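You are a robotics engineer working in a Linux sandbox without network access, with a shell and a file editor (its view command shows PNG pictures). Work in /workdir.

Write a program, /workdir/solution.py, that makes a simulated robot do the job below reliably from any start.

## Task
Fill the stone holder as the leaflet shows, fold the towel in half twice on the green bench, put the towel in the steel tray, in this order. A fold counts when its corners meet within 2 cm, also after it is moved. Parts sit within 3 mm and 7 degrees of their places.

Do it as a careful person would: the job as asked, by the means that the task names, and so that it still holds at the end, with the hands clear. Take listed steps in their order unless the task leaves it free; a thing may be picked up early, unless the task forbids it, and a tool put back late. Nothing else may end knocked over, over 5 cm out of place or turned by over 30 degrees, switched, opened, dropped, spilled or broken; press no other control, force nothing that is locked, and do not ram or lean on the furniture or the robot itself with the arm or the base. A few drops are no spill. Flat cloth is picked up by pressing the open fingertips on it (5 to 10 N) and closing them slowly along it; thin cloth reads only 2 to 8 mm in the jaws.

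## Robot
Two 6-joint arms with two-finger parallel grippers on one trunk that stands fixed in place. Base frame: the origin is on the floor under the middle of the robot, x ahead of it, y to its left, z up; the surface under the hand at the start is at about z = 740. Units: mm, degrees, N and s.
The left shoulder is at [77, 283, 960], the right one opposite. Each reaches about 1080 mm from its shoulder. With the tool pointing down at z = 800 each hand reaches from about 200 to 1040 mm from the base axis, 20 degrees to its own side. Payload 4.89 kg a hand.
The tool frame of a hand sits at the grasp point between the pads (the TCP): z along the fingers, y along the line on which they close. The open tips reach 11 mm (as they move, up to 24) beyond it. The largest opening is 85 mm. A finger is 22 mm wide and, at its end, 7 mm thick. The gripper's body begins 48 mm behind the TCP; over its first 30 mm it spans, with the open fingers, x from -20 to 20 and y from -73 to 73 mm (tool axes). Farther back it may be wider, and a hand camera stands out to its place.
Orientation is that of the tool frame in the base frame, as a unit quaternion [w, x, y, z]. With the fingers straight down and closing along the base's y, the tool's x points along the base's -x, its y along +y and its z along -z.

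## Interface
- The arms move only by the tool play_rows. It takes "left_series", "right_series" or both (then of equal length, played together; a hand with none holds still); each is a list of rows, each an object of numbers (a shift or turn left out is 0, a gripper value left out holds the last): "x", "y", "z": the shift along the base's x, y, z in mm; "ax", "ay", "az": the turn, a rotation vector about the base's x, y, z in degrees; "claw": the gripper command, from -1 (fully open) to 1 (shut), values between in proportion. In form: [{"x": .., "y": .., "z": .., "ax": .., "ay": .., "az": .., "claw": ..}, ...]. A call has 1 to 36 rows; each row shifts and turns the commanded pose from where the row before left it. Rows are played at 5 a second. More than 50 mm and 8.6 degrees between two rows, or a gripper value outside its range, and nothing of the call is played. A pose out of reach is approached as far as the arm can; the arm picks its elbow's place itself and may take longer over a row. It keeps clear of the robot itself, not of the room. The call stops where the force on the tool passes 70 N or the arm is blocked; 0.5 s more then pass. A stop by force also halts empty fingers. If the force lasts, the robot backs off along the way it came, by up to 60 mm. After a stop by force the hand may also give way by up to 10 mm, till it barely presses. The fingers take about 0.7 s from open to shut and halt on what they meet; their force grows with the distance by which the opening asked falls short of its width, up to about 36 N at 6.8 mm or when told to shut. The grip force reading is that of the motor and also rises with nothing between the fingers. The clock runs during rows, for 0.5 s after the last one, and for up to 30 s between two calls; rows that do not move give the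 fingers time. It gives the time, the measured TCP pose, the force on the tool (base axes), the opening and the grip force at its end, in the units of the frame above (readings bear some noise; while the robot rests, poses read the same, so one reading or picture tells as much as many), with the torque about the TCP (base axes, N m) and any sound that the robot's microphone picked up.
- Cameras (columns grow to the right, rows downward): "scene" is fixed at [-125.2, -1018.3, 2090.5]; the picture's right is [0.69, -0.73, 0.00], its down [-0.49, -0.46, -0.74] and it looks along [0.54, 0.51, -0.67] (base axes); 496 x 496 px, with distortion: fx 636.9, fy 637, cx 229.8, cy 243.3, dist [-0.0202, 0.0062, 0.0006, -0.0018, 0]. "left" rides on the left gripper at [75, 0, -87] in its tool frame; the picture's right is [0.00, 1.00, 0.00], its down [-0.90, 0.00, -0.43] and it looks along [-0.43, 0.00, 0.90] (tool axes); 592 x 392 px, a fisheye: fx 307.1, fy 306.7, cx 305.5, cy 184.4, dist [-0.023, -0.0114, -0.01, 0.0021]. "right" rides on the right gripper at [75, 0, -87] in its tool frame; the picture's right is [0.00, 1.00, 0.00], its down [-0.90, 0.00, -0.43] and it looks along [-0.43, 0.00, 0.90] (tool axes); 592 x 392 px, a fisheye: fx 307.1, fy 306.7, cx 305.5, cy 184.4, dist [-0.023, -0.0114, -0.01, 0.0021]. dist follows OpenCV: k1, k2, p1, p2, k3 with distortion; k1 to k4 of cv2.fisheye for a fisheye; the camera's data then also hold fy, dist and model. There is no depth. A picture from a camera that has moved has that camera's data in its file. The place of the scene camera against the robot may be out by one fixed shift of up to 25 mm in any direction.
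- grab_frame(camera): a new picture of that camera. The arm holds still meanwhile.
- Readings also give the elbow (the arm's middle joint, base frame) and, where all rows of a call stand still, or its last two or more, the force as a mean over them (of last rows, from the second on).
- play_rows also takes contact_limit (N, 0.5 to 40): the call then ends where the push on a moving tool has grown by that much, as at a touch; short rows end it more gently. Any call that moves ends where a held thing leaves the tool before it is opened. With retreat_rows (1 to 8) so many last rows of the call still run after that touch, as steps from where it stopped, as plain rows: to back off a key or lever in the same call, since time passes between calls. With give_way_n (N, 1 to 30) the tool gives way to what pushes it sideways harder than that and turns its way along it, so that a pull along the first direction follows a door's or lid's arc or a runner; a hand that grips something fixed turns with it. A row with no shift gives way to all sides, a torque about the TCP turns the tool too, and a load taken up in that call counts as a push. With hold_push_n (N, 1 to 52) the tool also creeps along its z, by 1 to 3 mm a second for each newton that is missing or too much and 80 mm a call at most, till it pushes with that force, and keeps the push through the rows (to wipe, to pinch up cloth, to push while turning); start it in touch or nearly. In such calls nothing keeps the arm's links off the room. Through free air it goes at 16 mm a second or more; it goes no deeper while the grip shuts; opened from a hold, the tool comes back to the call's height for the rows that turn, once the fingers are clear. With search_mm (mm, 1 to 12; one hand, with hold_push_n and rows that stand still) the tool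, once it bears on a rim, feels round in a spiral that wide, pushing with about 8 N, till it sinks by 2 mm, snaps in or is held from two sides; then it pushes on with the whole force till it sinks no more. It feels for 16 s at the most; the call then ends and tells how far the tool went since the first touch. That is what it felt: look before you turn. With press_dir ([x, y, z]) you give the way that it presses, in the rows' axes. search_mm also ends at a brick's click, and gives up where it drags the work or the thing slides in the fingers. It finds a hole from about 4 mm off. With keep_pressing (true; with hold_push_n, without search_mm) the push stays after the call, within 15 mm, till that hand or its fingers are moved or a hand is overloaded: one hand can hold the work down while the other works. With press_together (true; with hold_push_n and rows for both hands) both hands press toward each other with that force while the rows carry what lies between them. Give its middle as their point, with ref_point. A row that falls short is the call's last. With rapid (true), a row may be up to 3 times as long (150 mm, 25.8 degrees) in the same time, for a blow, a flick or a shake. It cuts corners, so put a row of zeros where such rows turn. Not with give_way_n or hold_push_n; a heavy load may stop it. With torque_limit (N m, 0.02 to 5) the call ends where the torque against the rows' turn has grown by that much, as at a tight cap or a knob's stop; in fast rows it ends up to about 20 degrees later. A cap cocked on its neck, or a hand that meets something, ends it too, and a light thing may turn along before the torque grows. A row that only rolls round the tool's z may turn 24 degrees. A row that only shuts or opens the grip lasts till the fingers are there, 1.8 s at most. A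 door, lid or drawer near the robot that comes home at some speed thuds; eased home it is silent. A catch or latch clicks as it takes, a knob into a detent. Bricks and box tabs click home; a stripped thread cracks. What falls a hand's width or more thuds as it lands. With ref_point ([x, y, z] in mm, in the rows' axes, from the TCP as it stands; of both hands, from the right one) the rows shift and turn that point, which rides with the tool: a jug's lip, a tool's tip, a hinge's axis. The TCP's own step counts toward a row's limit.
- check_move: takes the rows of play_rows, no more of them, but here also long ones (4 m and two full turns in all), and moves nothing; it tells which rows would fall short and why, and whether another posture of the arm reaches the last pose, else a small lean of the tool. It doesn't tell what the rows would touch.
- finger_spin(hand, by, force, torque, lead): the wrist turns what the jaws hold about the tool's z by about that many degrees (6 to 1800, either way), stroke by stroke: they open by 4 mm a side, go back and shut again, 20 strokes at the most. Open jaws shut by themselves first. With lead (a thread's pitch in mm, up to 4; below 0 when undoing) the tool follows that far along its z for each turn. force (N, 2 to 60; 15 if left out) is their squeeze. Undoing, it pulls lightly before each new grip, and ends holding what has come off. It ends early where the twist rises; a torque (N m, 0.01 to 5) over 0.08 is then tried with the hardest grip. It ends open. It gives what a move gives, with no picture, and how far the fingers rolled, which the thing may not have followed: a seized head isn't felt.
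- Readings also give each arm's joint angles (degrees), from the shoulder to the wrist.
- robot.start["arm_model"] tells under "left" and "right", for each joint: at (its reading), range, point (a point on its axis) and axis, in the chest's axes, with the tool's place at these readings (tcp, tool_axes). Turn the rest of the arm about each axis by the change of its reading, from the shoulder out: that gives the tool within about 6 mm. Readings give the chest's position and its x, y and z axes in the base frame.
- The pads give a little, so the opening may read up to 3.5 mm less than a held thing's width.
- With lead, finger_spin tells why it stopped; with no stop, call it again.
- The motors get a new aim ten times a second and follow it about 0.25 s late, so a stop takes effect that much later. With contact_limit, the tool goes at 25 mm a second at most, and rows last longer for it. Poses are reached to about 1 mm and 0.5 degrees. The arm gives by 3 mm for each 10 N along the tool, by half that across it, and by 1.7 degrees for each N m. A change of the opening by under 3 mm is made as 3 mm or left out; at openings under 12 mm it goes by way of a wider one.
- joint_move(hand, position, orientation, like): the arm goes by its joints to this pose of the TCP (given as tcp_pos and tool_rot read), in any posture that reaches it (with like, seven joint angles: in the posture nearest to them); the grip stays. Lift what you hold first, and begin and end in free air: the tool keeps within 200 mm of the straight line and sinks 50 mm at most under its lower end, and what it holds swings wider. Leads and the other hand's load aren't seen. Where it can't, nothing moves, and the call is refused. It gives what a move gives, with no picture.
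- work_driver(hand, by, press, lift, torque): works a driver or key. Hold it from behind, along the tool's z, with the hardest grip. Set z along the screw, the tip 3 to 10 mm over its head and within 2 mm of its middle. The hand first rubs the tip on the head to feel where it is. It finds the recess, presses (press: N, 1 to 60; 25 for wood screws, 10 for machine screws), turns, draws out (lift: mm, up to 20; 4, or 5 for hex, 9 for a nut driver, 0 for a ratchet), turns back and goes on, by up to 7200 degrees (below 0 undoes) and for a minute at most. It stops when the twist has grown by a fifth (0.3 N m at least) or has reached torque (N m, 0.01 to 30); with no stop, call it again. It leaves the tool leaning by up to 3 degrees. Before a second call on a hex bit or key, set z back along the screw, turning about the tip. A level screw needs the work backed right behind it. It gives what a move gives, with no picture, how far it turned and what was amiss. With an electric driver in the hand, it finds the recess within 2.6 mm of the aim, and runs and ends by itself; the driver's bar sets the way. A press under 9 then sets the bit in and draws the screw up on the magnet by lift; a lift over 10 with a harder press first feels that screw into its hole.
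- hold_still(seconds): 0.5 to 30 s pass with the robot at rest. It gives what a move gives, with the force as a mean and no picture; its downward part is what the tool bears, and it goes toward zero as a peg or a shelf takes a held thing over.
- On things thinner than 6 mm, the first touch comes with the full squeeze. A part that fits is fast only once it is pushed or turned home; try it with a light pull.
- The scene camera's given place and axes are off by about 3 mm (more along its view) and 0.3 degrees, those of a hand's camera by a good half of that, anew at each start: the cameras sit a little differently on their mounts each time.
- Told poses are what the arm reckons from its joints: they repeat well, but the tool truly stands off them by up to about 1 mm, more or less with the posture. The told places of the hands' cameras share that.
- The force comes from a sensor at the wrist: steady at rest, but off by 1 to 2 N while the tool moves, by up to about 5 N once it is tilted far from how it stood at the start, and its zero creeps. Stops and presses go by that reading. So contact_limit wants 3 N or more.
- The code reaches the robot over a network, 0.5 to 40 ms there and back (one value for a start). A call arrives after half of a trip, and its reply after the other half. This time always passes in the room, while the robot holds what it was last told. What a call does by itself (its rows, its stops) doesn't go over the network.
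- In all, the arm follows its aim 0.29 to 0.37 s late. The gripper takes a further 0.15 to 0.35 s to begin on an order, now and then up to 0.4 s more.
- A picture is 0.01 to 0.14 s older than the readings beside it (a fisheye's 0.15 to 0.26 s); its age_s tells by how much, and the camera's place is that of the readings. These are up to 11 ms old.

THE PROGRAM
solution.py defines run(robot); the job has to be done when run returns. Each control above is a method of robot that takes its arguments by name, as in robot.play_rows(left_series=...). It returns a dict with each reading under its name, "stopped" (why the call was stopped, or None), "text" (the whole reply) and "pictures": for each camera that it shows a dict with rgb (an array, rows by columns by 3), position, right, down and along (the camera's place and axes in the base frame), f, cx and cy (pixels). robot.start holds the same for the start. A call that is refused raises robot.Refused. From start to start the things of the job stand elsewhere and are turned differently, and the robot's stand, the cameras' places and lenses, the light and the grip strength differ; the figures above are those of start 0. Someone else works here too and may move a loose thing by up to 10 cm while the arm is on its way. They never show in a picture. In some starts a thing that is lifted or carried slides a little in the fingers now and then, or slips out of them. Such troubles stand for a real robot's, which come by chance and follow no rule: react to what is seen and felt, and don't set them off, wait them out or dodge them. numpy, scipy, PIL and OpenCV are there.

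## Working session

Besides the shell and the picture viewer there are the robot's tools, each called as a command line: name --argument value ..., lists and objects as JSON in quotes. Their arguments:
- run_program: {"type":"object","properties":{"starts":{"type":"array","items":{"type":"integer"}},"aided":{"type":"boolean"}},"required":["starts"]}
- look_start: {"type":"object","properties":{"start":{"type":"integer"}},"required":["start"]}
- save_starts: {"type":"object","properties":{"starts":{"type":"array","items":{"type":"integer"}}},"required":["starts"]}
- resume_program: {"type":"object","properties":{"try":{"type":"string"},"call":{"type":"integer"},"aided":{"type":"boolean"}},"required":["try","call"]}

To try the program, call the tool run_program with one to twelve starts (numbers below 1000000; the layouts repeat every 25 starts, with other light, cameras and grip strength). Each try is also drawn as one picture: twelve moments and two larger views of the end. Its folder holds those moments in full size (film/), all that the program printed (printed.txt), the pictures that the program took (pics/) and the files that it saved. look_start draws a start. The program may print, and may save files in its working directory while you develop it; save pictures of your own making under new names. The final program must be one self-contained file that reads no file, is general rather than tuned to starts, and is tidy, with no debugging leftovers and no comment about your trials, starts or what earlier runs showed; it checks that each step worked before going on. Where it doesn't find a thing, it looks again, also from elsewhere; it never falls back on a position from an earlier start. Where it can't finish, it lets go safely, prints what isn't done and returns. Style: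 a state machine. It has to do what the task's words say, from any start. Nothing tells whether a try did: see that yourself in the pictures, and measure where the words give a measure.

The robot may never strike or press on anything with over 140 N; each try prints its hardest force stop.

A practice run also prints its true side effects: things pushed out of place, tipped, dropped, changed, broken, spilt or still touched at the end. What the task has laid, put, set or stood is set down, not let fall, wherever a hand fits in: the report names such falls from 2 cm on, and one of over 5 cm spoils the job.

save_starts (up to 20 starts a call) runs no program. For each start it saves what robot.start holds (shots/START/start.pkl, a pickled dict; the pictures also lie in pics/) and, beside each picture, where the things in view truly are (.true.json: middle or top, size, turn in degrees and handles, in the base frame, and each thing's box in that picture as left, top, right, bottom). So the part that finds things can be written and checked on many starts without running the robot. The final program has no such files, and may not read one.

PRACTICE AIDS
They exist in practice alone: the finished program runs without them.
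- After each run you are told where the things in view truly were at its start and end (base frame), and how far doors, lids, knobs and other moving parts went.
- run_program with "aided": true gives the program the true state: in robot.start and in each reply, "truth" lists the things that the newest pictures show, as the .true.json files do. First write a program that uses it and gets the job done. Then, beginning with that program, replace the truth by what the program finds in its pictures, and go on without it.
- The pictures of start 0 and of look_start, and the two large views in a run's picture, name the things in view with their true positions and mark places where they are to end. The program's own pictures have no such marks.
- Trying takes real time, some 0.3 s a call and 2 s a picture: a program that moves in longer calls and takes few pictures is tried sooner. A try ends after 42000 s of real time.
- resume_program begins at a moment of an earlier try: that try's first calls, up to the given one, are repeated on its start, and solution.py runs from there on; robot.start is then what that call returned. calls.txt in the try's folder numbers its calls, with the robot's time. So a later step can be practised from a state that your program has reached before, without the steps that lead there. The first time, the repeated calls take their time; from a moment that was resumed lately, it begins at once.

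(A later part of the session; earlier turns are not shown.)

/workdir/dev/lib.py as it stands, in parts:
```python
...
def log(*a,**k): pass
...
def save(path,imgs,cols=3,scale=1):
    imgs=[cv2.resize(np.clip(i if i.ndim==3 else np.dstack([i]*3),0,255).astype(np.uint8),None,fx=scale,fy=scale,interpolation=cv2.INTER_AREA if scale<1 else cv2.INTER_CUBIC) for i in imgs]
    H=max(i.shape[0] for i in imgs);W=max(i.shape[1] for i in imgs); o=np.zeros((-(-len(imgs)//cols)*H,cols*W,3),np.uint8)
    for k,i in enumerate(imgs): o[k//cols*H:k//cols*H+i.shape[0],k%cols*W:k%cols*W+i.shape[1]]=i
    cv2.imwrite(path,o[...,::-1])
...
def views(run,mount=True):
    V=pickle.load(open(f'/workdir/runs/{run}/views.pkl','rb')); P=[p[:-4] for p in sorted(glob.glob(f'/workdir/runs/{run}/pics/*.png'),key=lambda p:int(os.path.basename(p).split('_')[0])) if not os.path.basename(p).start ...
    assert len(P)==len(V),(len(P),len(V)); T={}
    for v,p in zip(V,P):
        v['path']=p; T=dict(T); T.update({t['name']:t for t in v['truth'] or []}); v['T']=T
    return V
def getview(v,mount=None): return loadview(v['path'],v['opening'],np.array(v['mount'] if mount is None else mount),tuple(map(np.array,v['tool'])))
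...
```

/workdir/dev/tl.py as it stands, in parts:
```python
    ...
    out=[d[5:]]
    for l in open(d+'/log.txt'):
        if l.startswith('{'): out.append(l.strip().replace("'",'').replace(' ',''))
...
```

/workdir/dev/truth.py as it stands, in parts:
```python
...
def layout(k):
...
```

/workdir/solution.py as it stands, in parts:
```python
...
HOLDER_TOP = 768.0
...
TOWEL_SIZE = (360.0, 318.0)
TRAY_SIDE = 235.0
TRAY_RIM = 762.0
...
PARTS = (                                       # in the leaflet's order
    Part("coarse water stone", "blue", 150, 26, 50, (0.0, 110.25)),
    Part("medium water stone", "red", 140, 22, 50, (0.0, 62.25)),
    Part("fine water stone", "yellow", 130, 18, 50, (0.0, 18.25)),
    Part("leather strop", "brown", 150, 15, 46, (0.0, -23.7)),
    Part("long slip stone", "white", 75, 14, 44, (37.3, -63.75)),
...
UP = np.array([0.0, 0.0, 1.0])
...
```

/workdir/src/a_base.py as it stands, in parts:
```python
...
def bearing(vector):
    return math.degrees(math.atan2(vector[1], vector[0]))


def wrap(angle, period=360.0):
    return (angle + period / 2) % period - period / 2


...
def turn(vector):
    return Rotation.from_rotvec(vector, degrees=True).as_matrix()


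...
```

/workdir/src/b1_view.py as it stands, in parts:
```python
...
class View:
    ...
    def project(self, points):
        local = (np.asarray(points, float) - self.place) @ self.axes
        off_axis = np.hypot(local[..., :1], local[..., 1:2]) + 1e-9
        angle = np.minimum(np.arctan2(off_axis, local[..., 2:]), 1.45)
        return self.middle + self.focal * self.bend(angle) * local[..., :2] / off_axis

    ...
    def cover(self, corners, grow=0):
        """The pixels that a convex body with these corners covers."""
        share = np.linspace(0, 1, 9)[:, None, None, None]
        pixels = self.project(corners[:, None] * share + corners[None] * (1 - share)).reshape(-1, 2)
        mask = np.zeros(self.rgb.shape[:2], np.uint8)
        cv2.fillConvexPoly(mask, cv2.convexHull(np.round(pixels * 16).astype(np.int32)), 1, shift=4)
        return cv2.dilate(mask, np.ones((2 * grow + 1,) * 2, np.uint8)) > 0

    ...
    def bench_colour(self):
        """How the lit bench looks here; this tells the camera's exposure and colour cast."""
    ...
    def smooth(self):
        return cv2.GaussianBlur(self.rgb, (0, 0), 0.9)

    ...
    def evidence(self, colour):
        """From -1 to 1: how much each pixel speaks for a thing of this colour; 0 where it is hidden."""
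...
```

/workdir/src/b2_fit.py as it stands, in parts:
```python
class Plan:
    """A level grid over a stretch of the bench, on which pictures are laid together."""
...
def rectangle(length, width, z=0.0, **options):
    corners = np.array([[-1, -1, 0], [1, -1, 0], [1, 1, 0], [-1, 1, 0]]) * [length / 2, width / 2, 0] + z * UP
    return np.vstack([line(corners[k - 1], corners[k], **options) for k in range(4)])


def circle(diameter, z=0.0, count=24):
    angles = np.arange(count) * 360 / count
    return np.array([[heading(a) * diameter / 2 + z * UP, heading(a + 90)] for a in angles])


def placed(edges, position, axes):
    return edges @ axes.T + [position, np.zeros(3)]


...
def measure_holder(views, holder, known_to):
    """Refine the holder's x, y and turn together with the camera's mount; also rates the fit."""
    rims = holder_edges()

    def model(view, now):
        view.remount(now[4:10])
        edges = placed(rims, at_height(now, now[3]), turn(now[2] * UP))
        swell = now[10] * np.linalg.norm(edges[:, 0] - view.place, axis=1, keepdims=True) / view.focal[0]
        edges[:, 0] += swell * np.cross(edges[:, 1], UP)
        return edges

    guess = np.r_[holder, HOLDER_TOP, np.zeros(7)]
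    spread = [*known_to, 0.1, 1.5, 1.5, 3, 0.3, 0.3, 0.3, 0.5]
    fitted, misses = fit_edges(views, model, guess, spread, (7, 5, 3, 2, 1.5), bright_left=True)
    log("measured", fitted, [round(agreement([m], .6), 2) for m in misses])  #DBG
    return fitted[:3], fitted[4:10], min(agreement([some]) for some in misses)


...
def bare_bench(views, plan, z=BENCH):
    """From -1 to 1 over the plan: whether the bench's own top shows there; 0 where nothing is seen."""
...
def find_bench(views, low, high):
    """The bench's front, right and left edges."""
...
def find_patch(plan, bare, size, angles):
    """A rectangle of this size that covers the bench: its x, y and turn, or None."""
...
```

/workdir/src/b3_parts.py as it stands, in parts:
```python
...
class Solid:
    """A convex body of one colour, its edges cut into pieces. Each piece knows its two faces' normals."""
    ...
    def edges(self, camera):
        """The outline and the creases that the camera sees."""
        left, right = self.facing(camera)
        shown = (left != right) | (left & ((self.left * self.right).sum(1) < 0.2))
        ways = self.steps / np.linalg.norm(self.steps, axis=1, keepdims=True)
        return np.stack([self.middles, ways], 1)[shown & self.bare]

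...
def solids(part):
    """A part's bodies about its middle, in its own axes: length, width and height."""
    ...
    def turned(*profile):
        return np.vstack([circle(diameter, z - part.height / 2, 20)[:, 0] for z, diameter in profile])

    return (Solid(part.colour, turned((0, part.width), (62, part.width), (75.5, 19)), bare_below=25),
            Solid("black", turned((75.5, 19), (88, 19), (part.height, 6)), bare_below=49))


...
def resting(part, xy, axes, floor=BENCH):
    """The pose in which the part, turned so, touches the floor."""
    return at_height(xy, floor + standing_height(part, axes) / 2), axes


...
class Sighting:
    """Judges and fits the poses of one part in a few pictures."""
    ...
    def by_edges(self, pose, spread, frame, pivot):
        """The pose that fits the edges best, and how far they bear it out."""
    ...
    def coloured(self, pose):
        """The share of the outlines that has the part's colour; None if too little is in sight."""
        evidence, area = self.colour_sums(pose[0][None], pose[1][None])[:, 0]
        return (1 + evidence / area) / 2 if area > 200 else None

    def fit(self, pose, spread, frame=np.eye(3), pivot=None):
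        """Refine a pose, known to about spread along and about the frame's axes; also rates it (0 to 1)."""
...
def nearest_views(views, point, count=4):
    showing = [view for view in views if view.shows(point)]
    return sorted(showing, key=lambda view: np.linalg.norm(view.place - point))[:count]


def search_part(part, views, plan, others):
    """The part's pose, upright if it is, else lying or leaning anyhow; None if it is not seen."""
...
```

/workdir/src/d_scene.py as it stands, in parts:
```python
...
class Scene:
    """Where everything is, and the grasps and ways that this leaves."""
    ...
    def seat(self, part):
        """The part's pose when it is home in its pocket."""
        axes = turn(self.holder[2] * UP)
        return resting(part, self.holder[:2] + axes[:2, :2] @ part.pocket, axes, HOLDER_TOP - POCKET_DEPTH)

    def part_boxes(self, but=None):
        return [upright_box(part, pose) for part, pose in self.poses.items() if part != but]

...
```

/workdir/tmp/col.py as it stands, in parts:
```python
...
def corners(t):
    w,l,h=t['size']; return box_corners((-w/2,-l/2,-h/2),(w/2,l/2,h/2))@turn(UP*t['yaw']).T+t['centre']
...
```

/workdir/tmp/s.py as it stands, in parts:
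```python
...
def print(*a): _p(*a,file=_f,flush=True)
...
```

```bash
cd /workdir; cat dev/exp_pp.py; cat tmp/t7.py; cat dev/truth.py
```

```text
NAMES={'brown':'leather strop'}
def true_part(arms,part,T0={}):
    for t in arms.truth or []: T0[t['name']]=t
    t=T0.get(part.name); return np.array([t['centre'][0],t['centre'][1],(t['yaw']+90)%180]) if t else None
def look(arms,hand,tag): TAG[0]=tag; v=arms.look(hand); [true_part(arms,p) for p in PARTS[:1]]; return v
def overlap(part): return 52 if part.round else min(part.height-27,30)
def grip_pose(part,xy,camera,foot=BENCH,tilt=15):
    axes=down(camera,tilt); tips=at_height(xy,foot+part.height-overlap(part))-heading(camera)*2
    return tips-24*axes[:,2],axes
def pick(arms,hand,part):
    p=true_part(arms,part); cam=max((p[2],p[2]+180),key=lambda c:-abs(c-180))
    if part.round: cam=180
    pos,axes=grip_pose(part,p,cam); arms.fly(hand,(pos+UP*100,axes),opening=part.width+16); look(arms,hand,'above '+part.colour)
    q=true_part(arms,part)
    if np.linalg.norm(q[:2]-p[:2])>2: log('MOVED',p,q); return pick(arms,hand,part)
    arms.move(hand,(pos+UP*40,axes)); st=arms.move(hand,(pos,axes),contact_limit=10); look(arms,hand,'astride '+part.colour)
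    arms.jaws([hand],0); log('GRIP',part.colour,part.width,arms.opening(hand),arms.reading[hand+'_grip_force'])
    p0,R=arms.pose(hand); q=true_part(arms,part); P=at_height(q,BENCH); A=turn(UP*(cam-180))
    off=R.T@(P-p0); off[1]=0
    return off,down(180,15).T
def run(robot):
    arms=Arms(robot); arms.truth=robot.start['truth']; true_part(arms,PARTS[0])
    V=[]
    for x,y in((640,-180),(640,-440),(830,-440),(830,-180)):
        arms.fly('right',(np.array([x,y,1030.]),down(180,0 if x<700 else 6)),opening=85); V.append(look(arms,'right','survey'))
    h=find_holder(V,(700,-650),(1150,100)); H=at_height(h,0); V=[]
    for d,cam,tilt in(((-20,0,930),180,15),((-45,40,900),100,25),((-45,0,870),180,5),((-45,-40,900),260,25),((-80,0,850),180,35)):
        arms.fly('right',(H+d,down(cam,tilt)),850,opening=85); V.append(look(arms,'right','calib'))
    h,arms.mount['right'],ok=measure_holder(V,h)
    arms.fly('right',(np.array([640,-400,1000.]),down(180)))
    for x,y in((640,300),(640,520),(830,520),(830,300),(800,80),(640,80)):
        arms.fly('left',(np.array([x,y,1030.]),down(180,0 if x<700 else 6)),opening=85); look(arms,'left','survey')
    arms.fly('left',(np.array([640,350,1000.]),down(180)))
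    for part in PARTS:
        hand='right'
        if true_part(arms,part)[1]>100:
            arms.fly('right',(np.array([700,-480,950.]),down(180)))
            off,A=pick(arms,'left',part); pos,axes=grip_pose(part,h[:2]+[-220,110],180)
            try: arms.fly('left',(pos+UP*15,axes),pos[2]+75)
            except Trouble as e:
                log('TROUBLE',e,arms.reading['text'][-300:]); arms.jaws(['left'],85); arms.fly('left',(arms.aim['left'][0]+[0,0,120],down(180))); look(arms,'left','lost2'); log('TRUE',[t for t in arms.truth if t['name']==part.name]); arms.fly('left',(np.array([640,200,950.]),down(180))); continue
            arms.move('left',(pos-UP*3,axes),contact_limit=5); arms.jaws(['left'],part.width+16)
            arms.fly('left',(np.array([640,200,950.]),down(180))); look(arms,'left','relayed')
        off,A=pick(arms,hand,part)
        Rh=turn(UP*h[2]); P=at_height(h,0)+Rh@[*part.pocket,0]; axes=Rh@A.T
        def at(z): return P+UP*z-axes@off,axes
        try: arms.fly(hand,at(815),at(815)[0][2])
        except Trouble as e:
            log('TROUBLE',e,arms.reading['text'][-300:]); look(arms,hand,'lost'); log('TRUE',[t for t in arms.truth if t['name']==part.name]); arms.jaws([hand],85)
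            arms.fly(hand,(arms.aim[hand][0]+[0,0,120],down(180))); look(arms,hand,'lost2'); log('TRUE',[t for t in arms.truth if t['name']==part.name]); continue
        look(arms,hand,'carried '+part.colour)
        arms.move(hand,at(HOLDER_TOP+5),step=20); arms.settle(hand,*at(HOLDER_TOP+5),within=.5); look(arms,hand,'over '+part.colour)
        log('TRUE',[t for t in arms.truth if t['name']==part.name],P)
        st=arms.move(hand,arms.shifted(hand,-UP*32),contact_limit=8,step=3); z=(arms.pose(hand)[0]+arms.pose(hand)[1]@off)[2]
        log('INSERT',part.colour,z,st,arms.reading[hand+'_moment'])
        if z>760:
            arms.play({hand:[arms.row()]*4},hold_push_n=10,search_mm=3,press_dir=[0,0,-1]); log(arms.reading['text'][-400:]); z=(arms.pose(hand)[0]+arms.pose(hand)[1]@off)[2]; log('SEARCH',z)
        arms.jaws([hand],part.width+10); arms.move(hand,arms.shifted(hand,UP*90)); look(arms,hand,'seated '+part.colour)
        log('TRUE',[t for t in arms.truth if t['name']==part.name],P)
exec(open('/workdir/dev/lib.py').read())
import time
def tpose(t): return np.array(t['centre'],float),turn(UP*(t['yaw']+90))
def err(part,pose,t):
    c,A=tpose(t); d=(pose[0]-c)@A; a=wrap(bearing(pose[1][:,0])-t['yaw']-90,180)*(not part.round); return np.r_[d,a,np.degrees(np.arccos(min(1,abs(pose[1][2,2]))))]
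if __name__=='__main__':
  for r in sorted(glob.glob('runs/03[12]*'))[int(sys.argv[1])::2]:
    V=views(r[5:]); m=[v for v in V if v['hand']=='right'][-1]['mount']; b=layout(int(r.split('start')[1]))['green bench']['top']
    W={'right':[getview(v,m) for v in V[:4]],'left':[getview(v) for v in V[9:13]]}; T=V[14]['T']; print(r)
    for k,p in enumerate(PARTS):
        t0=time.time(); h='right' if k<6 else 'left'; plan=Plan((b[0]-345,b[1]-590 if k<6 else b[1]),(b[0]+100,b[1] if k<6 else b[1]+590))
        pose,q=Sighting(p,W[h]).search(plan); e=err(p,pose,T[p.name]); print(f'  {p.colour:7}{q:.2f} {time.time()-t0:.1f}',e.round(1) if np.abs(e).max()>2 else '',end='')
    print()
import json,glob,numpy as np,os
def layout(k):
    T={}
    for s in range(k%25,200,25):
        for c in('scene','left','right'):
            f=f'/workdir/shots/{s}/pics/000_{c}.true.json'
            if os.path.exists(f):
                for t in json.load(open(f))['things']: T.setdefault(t['name'],t)
    return T
```

```bash
cd /workdir; export OMP_NUM_THREADS=1; cat > tmp/t8.py <<'EOF'
exec(open('/workdir/dev/lib.py').read())
import time
def tpose(t): return np.array(t['centre'],float),turn(UP*(t['yaw']+90))
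def err(part,pose,t):
    c,A=tpose(t); d=(pose[0]-c)@A; a=wrap(bearing(pose[1][:,0])-t['yaw']-90,180)*(not part.round); return np.r_[d,a,np.degrees(np.arccos(min(1,abs(pose[1][2,2]))))]
if __name__=='__main__':
  for r in sorted(glob.glob('runs/03[12]*'))[int(sys.argv[1])::2]:
    V=views(r[5:]); m=[v for v in V if v['hand']=='right'][-1]['mount']; L=layout(int(r.split('start')[1])); b=L['green bench']['top']
    W=[getview(v,m) for v in V[:4]]+[getview(v) for v in V[9:15]]; T=V[14]['T']; t0=time.time()
    h=T['stone holder']; hc=np.array(h.get('centre',h.get('top')))
    f,ri,le=find_bench(W,hc[:2]+[-400,-350],hc[:2]+[100,1030])
    plan=Plan((f,ri),(hc[0]+130,le)); bare=bare_bench(W,plan); tw=find_patch(plan,bare,TOWEL_SIZE,range(-12,13,2)); plan2=Plan((f,b[1]),(f+520,le)); tr=find_patch(plan2,bare_bench(W,plan2,TRAY_RIM-6),(TRAY_SIDE,TRAY_SIDE),range(0,90,3))
    tt=[t for n,t in T.items() if 'towel' in n][0]; ty=T['cloth tray']
    print(r,'bench',np.array([f-b[0]+345,ri-b[1]+590,le-b[1]-590]).round(),'towel',None if tw is None else (tw[:2]-np.mean(tt['corners'],0)[:2]).round(),'tray',None if tr is None else (tr[:2]-ty['top'][:2]).round(),None if tr is None else round(wrap(tr[2]-ty['yaw'],90)),round(time.time()-t0,1))
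    for k,p in enumerate(PARTS):
        t0=time.time()
        pose=search_part(p,W,plan,[]); 
        if pose is None: print(' ',p.colour,'NONE',end=''); continue
        e=err(p,pose,T[p.name]); print(f'  {p.colour} {time.time()-t0:.1f}',e.round(1) if np.abs(e).max()>3 else '',end='')
    print()
EOF
(timeout 550 python3 tmp/t8.py 0 > tmp/o0 2>&1 &  timeout 550 python3 tmp/t8.py 1 > tmp/o1 2>&1; wait); cat tmp/o0 tmp/o1
```

```text
Traceback (most recent call last):
  File "/workdir/tmp/t8.py", line 10, in <module>
    h=T['stone holder']; hc=np.array(h.get('centre',h.get('top')))
      ~^^^^^^^^^^^^^^^^
KeyError: 'stone holder'
Traceback (most recent call last):
  File "/workdir/tmp/t8.py", line 10, in <module>
    h=T['stone holder']; hc=np.array(h.get('centre',h.get('top')))
      ~^^^^^^^^^^^^^^^^
KeyError: 'stone holder'
```

```bash
cd /workdir; export OMP_NUM_THREADS=1; python3 -c "
from dev.truth import layout
for n,t in layout(6).items(): print(n,{k:v for k,v in t.items() if k not in('name','box')})
" | cut -c1-260; sed -i "s/h=T\['stone holder'\]; hc=.*/hc=np.array(b[:2])+[-40,-342]/" tmp/t8.py
(timeout 550 python3 tmp/t8.py 0 > tmp/o0 2>&1 &  timeout 550 python3 tmp/t8.py 1 > tmp/o1 2>&1; wait); cat tmp/o0 tmp/o1
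```

```text
coarse water stone {'centre': [720.0, -101.0, 765.0], 'size': [26.0, 150.0, 50.0], 'yaw': -85.0, 'tilt': 0, 'foot_top_z': [740.0, 790.0]}
medium water stone {'centre': [722.0, -172.0, 765.0], 'size': [22.0, 140.0, 50.0], 'yaw': -106.0, 'tilt': 0, 'foot_top_z': [740.0, 790.0]}
fine water stone {'centre': [773.0, -241.0, 765.0], 'size': [18.0, 130.0, 50.0], 'yaw': -79.0, 'tilt': 0, 'foot_top_z': [740.0, 790.0]}
leather strop {'centre': [753.0, -305.0, 763.0], 'size': [15.0, 150.0, 46.0], 'yaw': -100.0, 'tilt': 0, 'foot_top_z': [740.0, 786.0]}
long slip stone {'centre': [829.0, -379.0, 762.0], 'size': [14.0, 75.0, 44.0], 'yaw': 56.0, 'tilt': 0, 'foot_top_z': [740.0, 784.0]}
short slip stone {'centre': [682.0, -367.0, 762.0], 'size': [16.0, 50.0, 44.0], 'yaw': -128.0, 'tilt': 0, 'foot_top_z': [740.0, 784.0]}
rubbing stone {'centre': [699.0, 555.0, 767.0], 'size': [24.0, 34.0, 55.0], 'yaw': 157.0, 'tilt': 0, 'foot_top_z': [740.0, 795.0]}
polishing bar {'centre': [706.0, 342.0, 770.0], 'size': [28.0, 26.0, 60.0], 'yaw': 109.0, 'tilt': 0, 'foot_top_z': [740.0, 800.0]}
honing oil flask {'centre': [745.0, 397.0, 790.0], 'size': [34.0, 34.0, 100.0], 'yaw': 76.0, 'tilt': 0, 'foot_top_z': [740.0, 840.0]}
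towel {'centre': [855.0, 130.0, 742.0], 'corners': [[678.0, 286.0, 741.0], [678.0, -26.0, 741.0], [1033.0, -25.0, 741.0], [1033.0, 286.0, 742.0]], 'top_z': 759.0, 'own_corners': [[678.0, 286.0, 741.0], [678.0, -26.0, 741.0], [1033.0, -25.0, 741.0], [1033.0, 28
green bench {'top': [985.0, 130.0, 740.0], 'size': [1180.0, 690.0], 'yaw': -90.0}
cloth tray {'top': [934.0, 474.0, 744.0], 'size': [229.0, 229.0], 'yaw': -68.0}
steel tray {'centre': [934.0, 474.0, 751.0], 'size': [235.0, 235.0, 22.0], 'yaw': -68.0, 'tilt': 0, 'foot_top_z': [740.0, 762.0]}
runs/031_start0 bench [-14. -11.   3.] towel [ 2. -3.] tray [ 4. -6.] 0 4.4
  blue 0.7   red 0.6   yellow 0.5   brown 0.8   white 0.6   green 0.4   black 0.6 [-4.   3.7 -0.2  1.1  0.2]  pink 0.5 [-4.1 -3.5 -1.4  0.3  0.1]  orange 12.6 [ 0.5 -4.8 -0.8  0.   0.5]
runs/032_start105 bench [-16. -11.   3.] towel [-2. -3.] tray [ 2. -5.] 1 4.0
  blue 0.6   red 0.6   yellow 0.5   brown 0.6   white 0.6   green 0.5   black 4.4   pink 0.5 [ 1.6 -3.   0.4  1.3  0.1]  orange 13.0 [-0.   3.1 -0.1 -0.   0.1]
runs/032_start160 bench [-14. -11.   5.] towel [-4.  1.] tray [-1. -5.] 1 4.0
  blue 0.6   red 0.9 [4.4 1.  2.2 0.5 0.5]  yellow 0.6   brown 0.5   white 6.2 [-0.   1.9  3.2  1.9  2.9]  green 0.5   black 0.6 [ 3.5  1.7 -0.3 -0.   0.3]  pink 0.5 [  2.3   4.4   0.  -89.    0.2]  orange 12.7 [-0.8  4.3 -1.9  0.   0.2]
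runs/032_start217 bench [-16.  -7.   5.] towel [-2. -5.] tray [-1. -3.] 1 4.0
  blue 0.6   red 0.6   yellow 0.5   brown 7.5   white 0.6   green 0.5   black 0.6 [ 2.3 -4.3 -0.5 -0.1  0.5]  pink 0.5 [-0.8  5.  -0.9  0.3  0.1]  orange 13.1 [-3.5  2.8 -0.8  0.   0.2]
runs/032_start27 bench [-16.  -7.   9.] towel [-4.  2.] tray [-5. -1.] 0 4.0
  blue 0.6   red 0.6   yellow 0.6   brown 0.6   white 0.6   green 0.5   black 0.6 [ 1.2 -5.5 -0.5 -0.4  0.1]  pink 0.4 [ 5.7  0.8 -0.7  1.3  0.4]  orange 12.6 [-4.6  2.7 -0.6  0.   0.5]
runs/031_start13 bench [-12.  -9.   9.] towel [ 0. -0.] tray [ 3. -1.] 0 4.5
  blue 0.6   red 0.6   yellow 0.6   brown 7.6   white 0.6   green 0.5   black 0.6   pink 0.5 [ -1.1  -0.6   0.7 -86.7   0.5]  orange 10.2 
runs/032_start132 bench [-12.  -9.   9.] towel [-2. -2.] tray [-1. -2.] 0 4.0
  blue 0.6   red 0.5   yellow 0.5   brown 0.6   white 0.6   green 0.5   black 0.5   pink 0.5   orange 12.9 
runs/032_start190 bench [-12. -11.   7.] towel [-2. -1.] tray [-2. -4.] -1 4.0
  blue 0.6   red 0.5   yellow 0.6   brown 0.5   white 0.5   green 0.5   black 4.4 [ 1.3 -3.2 -2.7 -1.5  0.1]  pink 0.5   orange 12.9 [-2.5 -1.5 -4.3  0.   0.2]
runs/032_start248 bench [-14.  -9.   9.] towel [-1.  2.] tray [0. 1.] 0 4.1
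  blue 0.6   red 0.6   yellow 0.5   brown 0.6   white 0.5   green 0.4   black 0.5   pink 0.5 [  1.8  -0.4   0.1 -87.7   0.5]  orange NONE
runs/032_start53 bench [-12. -11.   5.] towel [0. 1.] tray [ 1. -5.] 0 4.2
  blue 0.6   red 0.5   yellow 0.5   brown 0.5   white 0.6   green 0.4   black 0.6 [ 3.5 -1.1  1.   0.1  0.2]  pink 0.5 [-2.5  3.2  0.1  0.5  0.3]  orange 11.4 [-3.7  1.1  0.4  0.   0.2]
```

```bash
cd /workdir; export OMP_NUM_THREADS=1; cat > tmp/t9.py <<'EOF'
exec(open('/workdir/tmp/t8.py').read().split("if __name__")[0])
def draw(v,part,pose,r=50,s=4):
    c=v.project(pose[0]); x0,y0=np.clip((c-r).astype(int),0,[592-2*r,392-2*r]); im=cv2.resize(v.rgb[y0:y0+2*r,x0:x0+2*r],None,fx=s,fy=s,interpolation=cv2.INTER_CUBIC).clip(0,255).astype(np.uint8).copy()
    e=np.vstack([so.edges((v.place-pose[0])@pose[1]) for so in solids(part)])
    for p in v.project(placed(e,*pose)[:,0]): cv2.circle(im,tuple(((p-[x0,y0]+.5)*s).astype(int)),1,(255,0,255),-1)
    return im
if __name__=='__main__':
  I=[]
  for r in('031_start0','032_start248'):
    V=views(r); W=[getview(v) for v in V[9:15]]; T=V[14]['T']; p=PARTS[8]; pose=tpose(T[p.name]); some=nearest_views(W,pose[0]); S=Sighting(p,some)
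    f,q=S.fit(pose,RESTING); print(q,S.coloured(f),S.by_edges(f,RESTING,np.eye(3),f[0])[1],err(p,f,T[p.name]))
    I+=[draw(v,p,f,60,3) for v in some]
  save('tmp/a.png',I,4)
EOF
python3 tmp/t9.py
```

```text
0.49414394953450086 0.5104550400671432 0.8537549407114624 [ 0.48 -4.77 -0.68  0.    0.36]
0.20339021117317285 0.34455123453298325 0.9596774193548387 [-1.64 -0.91 -0.81 -0.    0.3 ]
```

View /workdir/tmp/a.png

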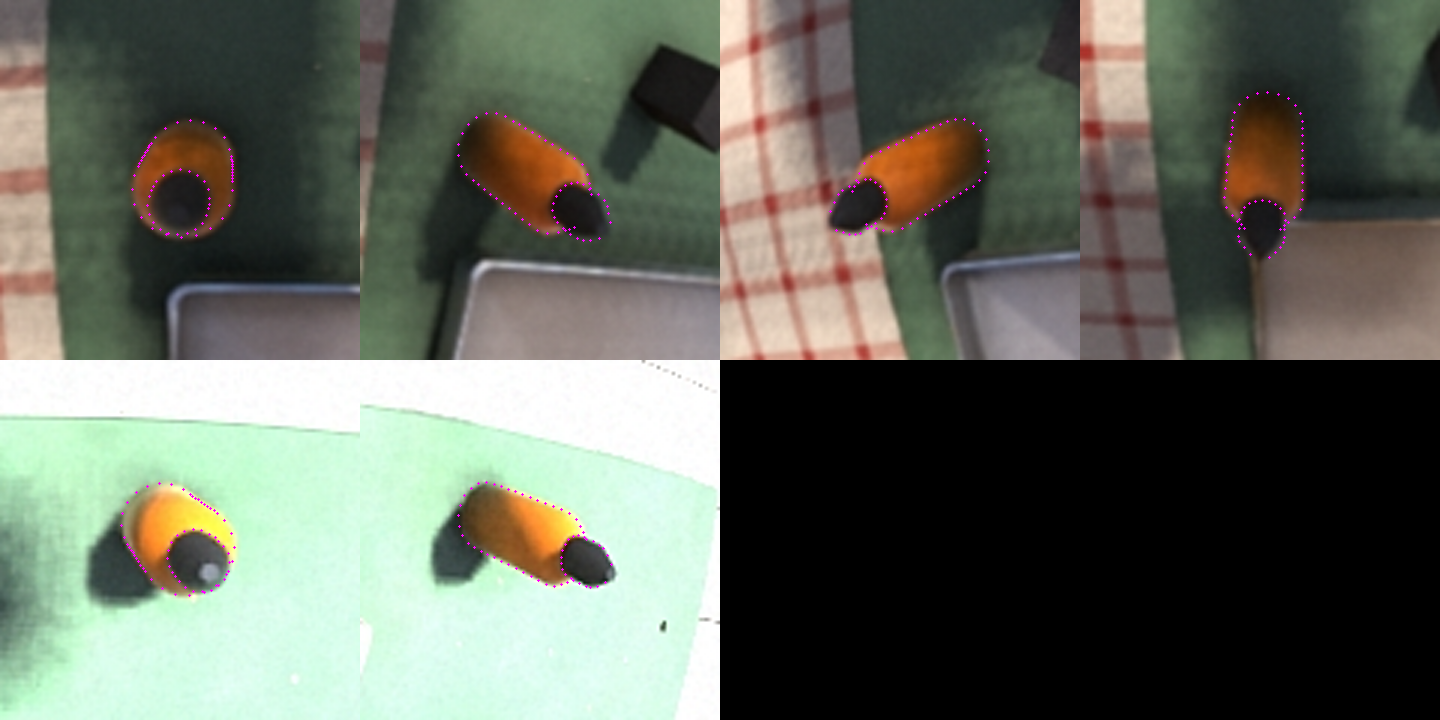

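```bash
cd /workdir; export OMP_NUM_THREADS=1; cat > tmp/t10.py <<'EOF'
exec(open('/workdir/tmp/t9.py').read().split("if __name__")[0])
I=[]
for r in('031_start0','032_start248','032_start190','032_start27'):
    V=views(r); W=[getview(v) for v in V[9:15]]; T=V[14]['T']; p=PARTS[8]; pose=tpose(T[p.name]); some=nearest_views(W,pose[0]); S=Sighting(p,some)
    f,q=S.fit(pose,RESTING); P=[]
    for v in some[:3]:
        m=v.cover(f[0]+solids(p)[0].corners@f[1].T)&~v.cover(f[0]+solids(p)[1].corners@f[1].T,2); m=cv2.erode(m.astype(np.uint8),np.ones((3,3)))>0
        g=v.bench_colour()/COLOURS['bench']; P.append(v.smooth[m]/g)
        c=v.project(pose[0]); x0,y0=np.clip((c-50).astype(int),0,[492,292]); 
        I.append(np.vstack([v.rgb[y0:y0+100,x0:x0+100]]+[np.dstack([127+127*v.evidence(k)[y0:y0+100,x0:x0+100]]*3) for k in('orange','black')]))
    P=np.vstack(P).astype(np.float32); _,l,c=cv2.kmeans(P,6,None,(3,20,.1),3,cv2.KMEANS_PP_CENTERS); print(r,g,round(q,2)); print([(tuple(int(x) for x in c[k]),int(100*np.mean(l==k))) for k in np.argsort(c[:,0])])
save('tmp/a.png',I,11,1.3)
EOF
python3 tmp/t10.py
```

```text
Traceback (most recent call last):
  File "/workdir/tmp/t10.py", line 1, in <module>
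    exec(open('/workdir/tmp/t9.py').read().split("if __name__")[0])
    ~~~~^^^^^^^^^^^^^^^^^^^^^^^^^^^^^^^^^^^^^^^^^^^^^^^^^^^^^^^^^^^
  File "<string>", line 1
    exec(open('/workdir/tmp/t8.py').read().split("
                                                 ^
SyntaxError: unterminated string literal (detected at line 1)
```

View /workdir/tmp/a.png

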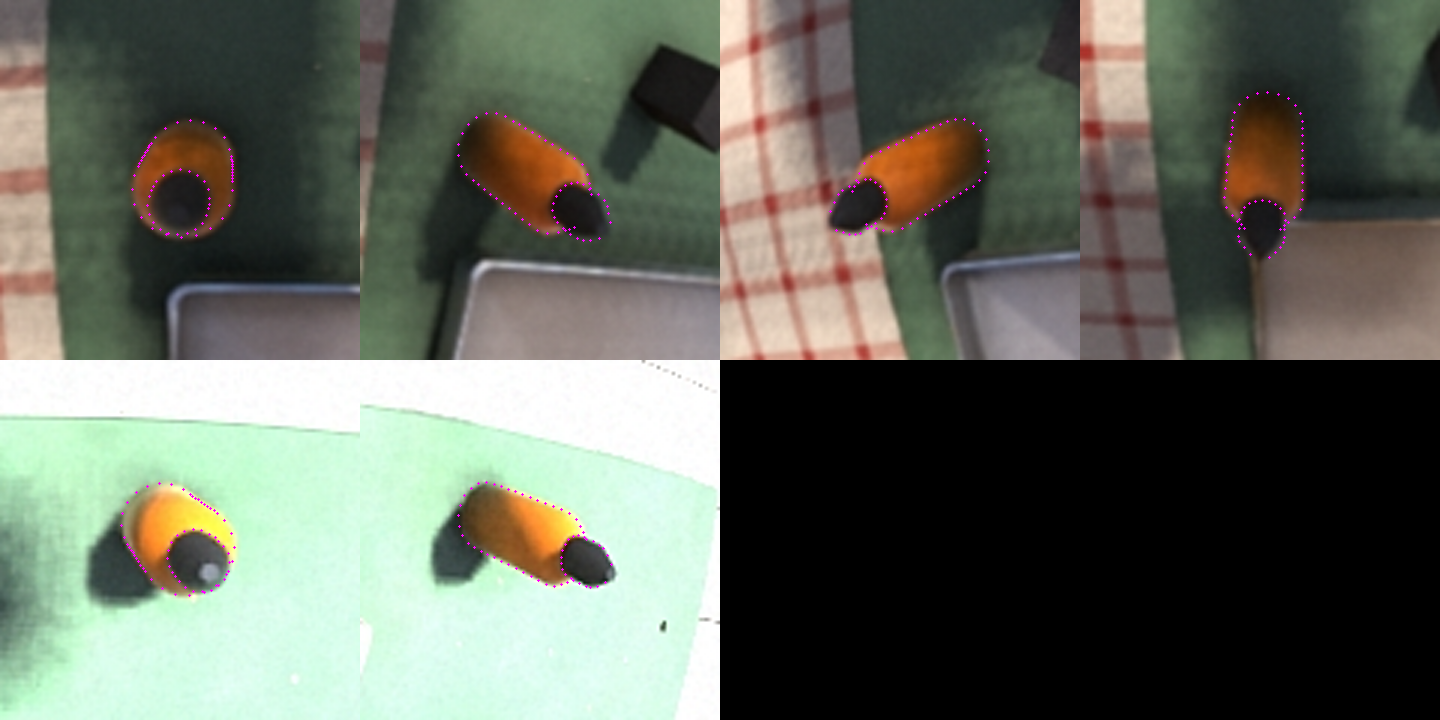

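```bash
cd /workdir; export OMP_NUM_THREADS=1; cat >> dev/lib.py <<'EOF'
import time
def tpose(t): return np.array(t['centre'],float),turn(UP*(t['yaw']+90))
def err(part,pose,t):
    c,A=tpose(t); d=(pose[0]-c)@A; a=wrap(bearing(pose[1][:,0])-t['yaw']-90,180)*(not part.round); return np.r_[d,a,np.degrees(np.arccos(min(1,abs(pose[1][2,2]))))]
def draw(v,part,pose,r=50,s=4):
    c=v.project(pose[0]); x0,y0=np.clip((c-r).astype(int),0,[592-2*r,392-2*r]); im=cv2.resize(v.rgb[y0:y0+2*r,x0:x0+2*r],None,fx=s,fy=s,interpolation=cv2.INTER_CUBIC).clip(0,255).astype(np.uint8).copy()
    e=np.vstack([so.edges((v.place-pose[0])@pose[1]) for so in solids(part)])
    for p in v.project(placed(e,*pose)[:,0]): cv2.circle(im,tuple(((p-[x0,y0]+.5)*s).astype(int)),1,(255,0,255),-1)
    return im
EOF
sed -i "1s#.*#exec(open('/workdir/dev/lib.py').read())#" tmp/t10.py; python3 tmp/t10.py
```

```text
031_start0 [1.07 1.01 1.02] 0.49
[((50, 38, 20), 13), ((77, 47, 20), 18), ((100, 56, 20), 24), ((125, 67, 22), 16), ((155, 80, 22), 13), ((180, 96, 30), 12)]
032_start248 [1.87 1.9  2.03] 0.2
[((48, 37, 20), 15), ((75, 47, 21), 29), ((80, 72, 47), 9), ((110, 63, 23), 11), ((133, 117, 49), 14), ((133, 85, 28), 19)]
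032_start190 [0.98 0.99 0.96] 0.49
[((41, 29, 13), 16), ((67, 43, 17), 29), ((90, 54, 20), 29), ((131, 71, 22), 8), ((170, 92, 26), 8), ((206, 120, 31), 8)]
032_start27 [0.84 0.87 0.89] 0.56
[((57, 41, 19), 11), ((96, 55, 20), 22), ((143, 80, 29), 14), ((189, 100, 29), 15), ((224, 126, 38), 16), ((256, 147, 37), 19)]
```

View /workdir/tmp/a.png

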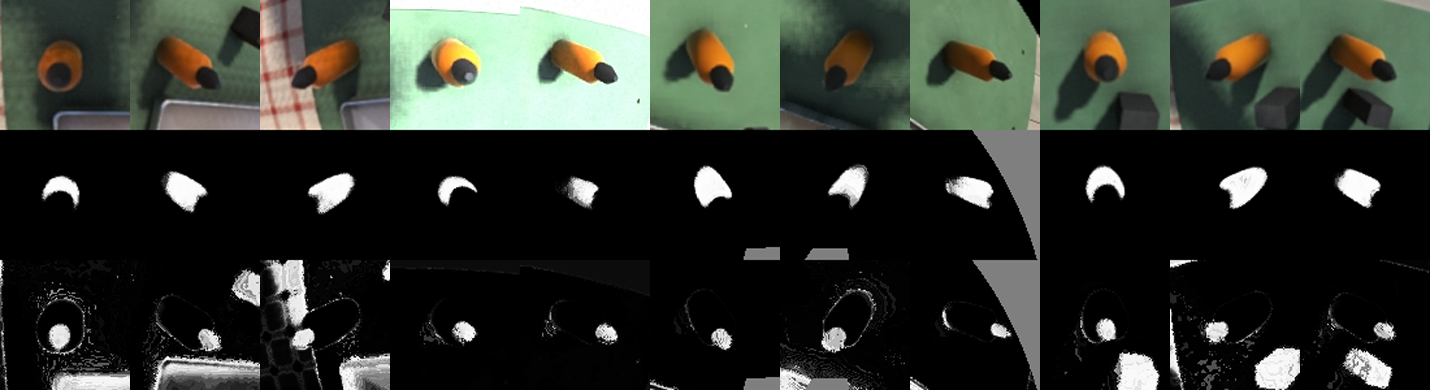

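```bash
cd /workdir; export OMP_NUM_THREADS=1; python3 - <<'EOF'
s=open('src/b3_parts.py').read()
s=s.replace("""        return (1 + evidence / area) / 2 if area > 200 else None
""","""        opaque = 0.55 if self.part.round else 1.0
        return (1 + evidence / area) / 2 / opaque if area > 200 else None
""")
open('src/b3_parts.py','w').write(s)
EOF
cat > tmp/t11.py <<'EOF'
exec(open('/workdir/dev/lib.py').read())
r='031_start0'; V=views(r); m=[v for v in V if v['hand']=='right'][-1]['mount']; b=layout(0)['green bench']['top']; print(b)
I=[]
for k in (0,1):
    v=getview(V[k],m); im=v.rgb.copy().astype(np.uint8); print(v.place)
    for p in v.project(placed(rectangle(690,1180,spacing=15),np.array(b),np.eye(3))[:,0]): cv2.circle(im,tuple(p.round().astype(int)),1,(255,0,255),-1)
    I.append(im)
save('tmp/a.png',I,2,1.3)
EOF
python3 tmp/t11.py
```

```text
[985.0, 80.0, 740.0]
[ 563.23 -179.76 1117.5 ]
[ 562.73 -439.76 1117.8 ]
```

View /workdir/tmp/a.png

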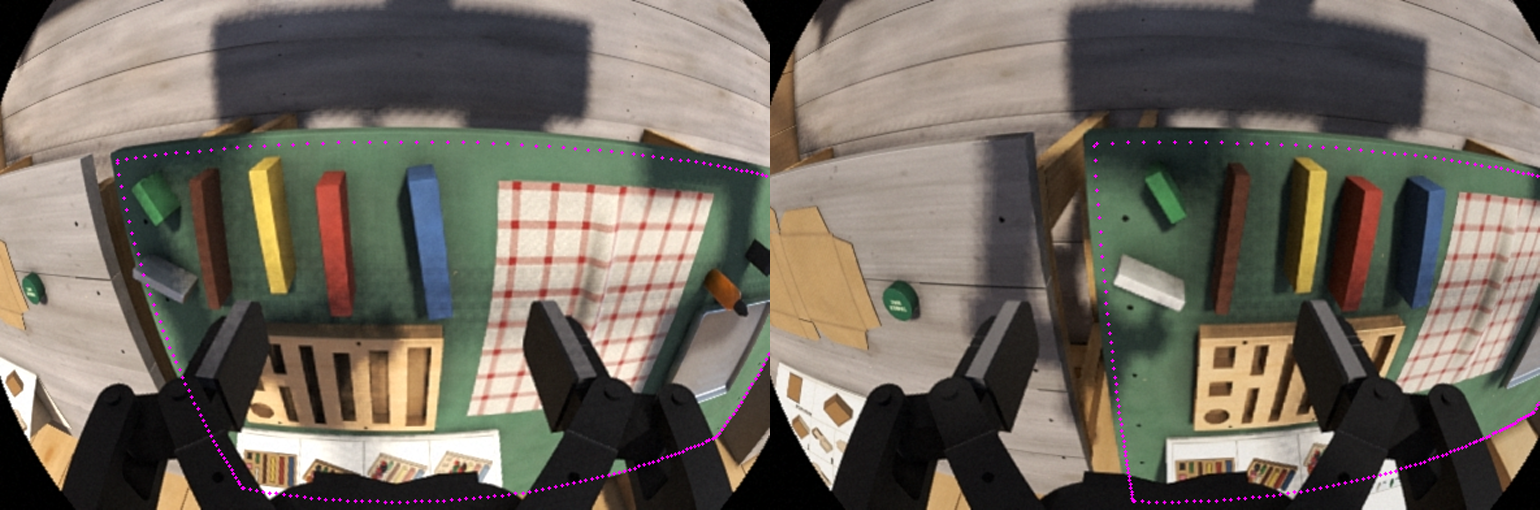

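```bash
cd /workdir; export OMP_NUM_THREADS=1; grep -h GRIP runs/032_start160/log.txt runs/032_start53/log.txt | cut -c1-40 | tr '\n' ';'; echo
python3 - <<'EOF'
s=open('src/b3_parts.py').read()
s=s.replace('''        return np.vstack([circle(diameter, z - part.height / 2, 20)[:, 0] for z, diameter in profile])

    return (Solid(part.colour, turned((0, part.width), (62, part.width), (75.5, 19)), bare_below=25),
            Solid("black", turned((75.5, 19), (88, 19), (part.height, 6)), bare_below=49))
''','''        return np.vstack([circle(diameter, top - depth, 20)[:, 0] for depth, diameter in profile])

    top = part.height / 2
    return (Solid(part.colour, turned((part.height, part.width), (38, part.width), (24.5, 19)), top - 25),
            Solid("black", turned((24.5, 19), (12, 19), (0, 6)), top - 1))
''')
open('src/b3_parts.py','w').write(s)
EOF
cat > tmp/t12.py <<'EOF'
exec(open('/workdir/dev/lib.py').read())
for r in sorted(glob.glob('runs/03[12]*'))[int(sys.argv[1])::2]:
    V=views(r[5:]); m=[v for v in V if v['hand']=='right'][-1]['mount']; sc=Scene()
    h=[l for l in open(r+'/log.txt') if l.startswith('measured')][0]; sc.holder=np.array([float(x) for x in h.split('[')[1].split()[:3]]); print(r,end=' ')
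    for v in V:
        if v['tag'].startswith('seated'):
            p=[p for p in PARTS if p.colour==v['tag'].split()[1]][0]; w=getview(v,m); stub=replace(p,height=p.height-20); seat=resting(stub,*sc.seat(p),HOLDER_TOP)
            pose,q=Sighting(stub,[w],sc.part_boxes(p)).fit(seat,(.7,.7,2,.5,1,.3)); t=v['T'][p.name]; sc.poses[p]=sc.seat(p)
            print(f"{p.colour[:3]} {q:.2f} {np.linalg.norm(pose[0]-seat[0]):.1f}{'!' if t['centre'][2]-sc.seat(p)[0][2]>2 else ''}",end=' | ')
    print()
EOF
(timeout 550 python3 tmp/t12.py 0 > tmp/o0 2>&1 &  timeout 550 python3 tmp/t12.py 1 > tmp/o1 2>&1; wait); cat tmp/o0 tmp/o1
```

```text
GRIP blue 26 26.1 24.4;GRIP red 22 22 24.8;GRIP yellow 18 18 24.7;GRIP brown 15 14.8 24.6;GRIP white 14 13.9 24.7;GRIP green 16 15.9 25.4;GRIP black 24 24.1 25;GRIP pink 28 28.1 24.7;GRIP pink 28 28.1 24.8;GRIP orange 34 33.6 25.6;GRIP orange 34 33.6 25.1;GRIP blue 26 25.9 42.7;GRIP red 22 21.8 43;GRIP yellow 18 18.1 42.4;GRIP brown 15 15.2 42.5;GRIP white 14 14.1 42.8;GRIP green 16 15.9 43.3;GRIP black 24 24.1 42.1;GRIP black 24 24.1 42.7;GRIP pink 28 28.1 43.1;GRIP pink 28 28.1 43;GRIP orange 34 33.7 43.1;GRIP orange 34 33.7 42.3;
runs/031_start0 blu 0.99 1.9 | red 0.93 2.1 | yel 0.90 1.2 | bro 0.81 2.2 | whi 0.95 2.2 | gre 0.85 1.5 | bla 0.83 2.5 | pin 0.84 1.2 | ora 0.85 4.3 | 
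runs/032_start105 blu 0.94 1.1 | red 0.88 1.2 | yel 0.84 1.6 | bro 0.97 0.4 | whi 1.00 1.7 | gre 0.91 1.3 | bla 0.83 0.8 | pin 0.86 1.6 | ora 0.83 2.0 | 
runs/032_start160 blu 0.89 0.6 | red 0.93 1.4 | yel 0.90 3.1 | bro 0.95 1.4 | whi 0.95 0.5 | gre 0.94 1.6 | pin 0.92 1.4 | ora 0.79 0.8 | 
runs/032_start217 
runs/032_start27 blu 0.97 1.8 | red 0.88 2.4 | yel 0.73 6.5! | bro 0.95 1.6 | whi 1.00 2.3 | gre 0.97 1.9 | bla 0.83 2.0 | pin 0.84 2.1 | ora 0.78 3.6 | 
runs/031_start13 blu 0.89 1.2 | red 0.90 1.4 | yel 0.90 1.1 | bro 0.92 1.5 | whi 0.95 2.1 | gre 1.00 1.3 | bla 0.94 1.7 | pin 1.00 1.4 | ora 0.75 1.9 | 
runs/032_start132 blu 0.90 1.6 | red 0.90 1.7 | yel 0.81 1.4 | bro 0.94 1.4 | whi 0.84 1.3 | gre 0.97 1.9 | bla 0.97 1.6 | pin 1.00 1.7 | 
runs/032_start190 blu 0.94 1.7 | red 0.94 3.1 | yel 0.87 0.7 | bro 0.81 3.9 | whi 0.87 0.6 | gre 0.91 5.0 | bla 0.64 2.3 | pin 0.81 2.9 | 
runs/032_start248 blu 0.90 1.2 | red 0.90 1.6 | yel 0.86 1.4 | whi 0.95 1.0 | gre 0.91 1.3 | bla 0.75 1.2 | pin 0.89 2.6 | ora 0.83 0.8 | 
runs/032_start53 blu 0.90 1.3 | red 0.91 1.7 | yel 0.97 0.9 | bro 0.94 3.5 | whi 0.97 1.9 | gre 1.00 2.4 | bla 0.97 2.1 | pin 0.86 0.8 | ora 0.80 1.2 | 
```

```bash
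cd /workdir; export OMP_NUM_THREADS=1; python3 - <<'EOF'
s=open('tmp/t12.py').read()
s=s.replace("pose,q=Sighting(stub,[w],sc.part_boxes(p)).fit(seat,(.7,.7,2,.5,1,.3));","S=Sighting(stub,[w],sc.part_boxes(p)); pose,q=S.fit(seat,(.3,.3,.3,.2,.1,.1)); q2=[S.fit((seat[0]+[0,0,dz],seat[1]),(.3,.3,.3,.2,.1,.1))[1] for dz in (-5,-20)];")
s=s.replace("{np.linalg.norm(pose[0]-seat[0]):.1f}","{q2[0]*100:.0f} {q2[1]*100:.0f}").replace("{q:.2f}","{q*100:.0f}")
open('tmp/t12.py','w').write(s)
EOF
(timeout 550 python3 tmp/t12.py 0 > tmp/o0 2>&1 &  timeout 550 python3 tmp/t12.py 1 > tmp/o1 2>&1; wait); cat tmp/o0 tmp/o1
```

```text
runs/031_start0 blu 88 82 53 | red 90 75 51 | yel 94 86 43 | bro 78 86 81 | whi 92 95 55 | gre 79 76 48 | bla 69 56 47 | pin 86 86 38 | ora 72 68 32 | 
runs/032_start105 blu 90 88 49 | red 81 78 44 | yel 83 84 44 | bro 95 89 50 | whi 100 87 42 | gre 85 64 48 | bla 78 81 19 | pin 70 81 30 | ora 81 59 35 | 
runs/032_start160 blu 90 86 44 | red 87 79 43 | yel 94 79 48 | bro 95 89 60 | whi 95 89 53 | gre 88 85 36 | pin 84 84 32 | ora 81 74 30 | 
runs/032_start217 
runs/032_start27 blu 90 88 53 | red 76 88 47 | yel 63 59 48! | bro 95 88 62 | whi 95 92 55 | gre 88 70 33 | bla 69 72 33 | pin 73 68 27 | ora 81 78 33 | 
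runs/031_start13 blu 89 82 40 | red 90 74 43 | yel 84 86 54 | bro 92 89 62 | whi 87 82 47 | gre 100 82 27 | bla 89 83 33 | pin 84 78 30 | ora 72 68 31 | 
runs/032_start132 blu 93 83 44 | red 100 75 44 | yel 84 83 44 | bro 98 89 58 | whi 87 87 37 | gre 91 79 30 | bla 92 86 25 | pin 92 81 46 | 
runs/032_start190 blu 90 58 50 | red 79 59 46 | yel 87 84 54 | bro 61 75 70 | whi 89 84 37 | gre 73 70 48 | bla 53 58 44 | pin 73 62 32 | 
runs/032_start248 blu 88 89 49 | red 91 76 46 | yel 84 86 52 | whi 92 92 50 | gre 94 79 33 | bla 72 72 28 | pin 95 78 35 | ora 78 66 35 | 
runs/032_start53 blu 89 83 47 | red 85 81 50 | yel 89 86 41 | bro 86 75 70 | whi 95 89 47 | gre 91 79 33 | bla 97 83 28 | pin 68 95 24 | ora 86 69 35 | 
```

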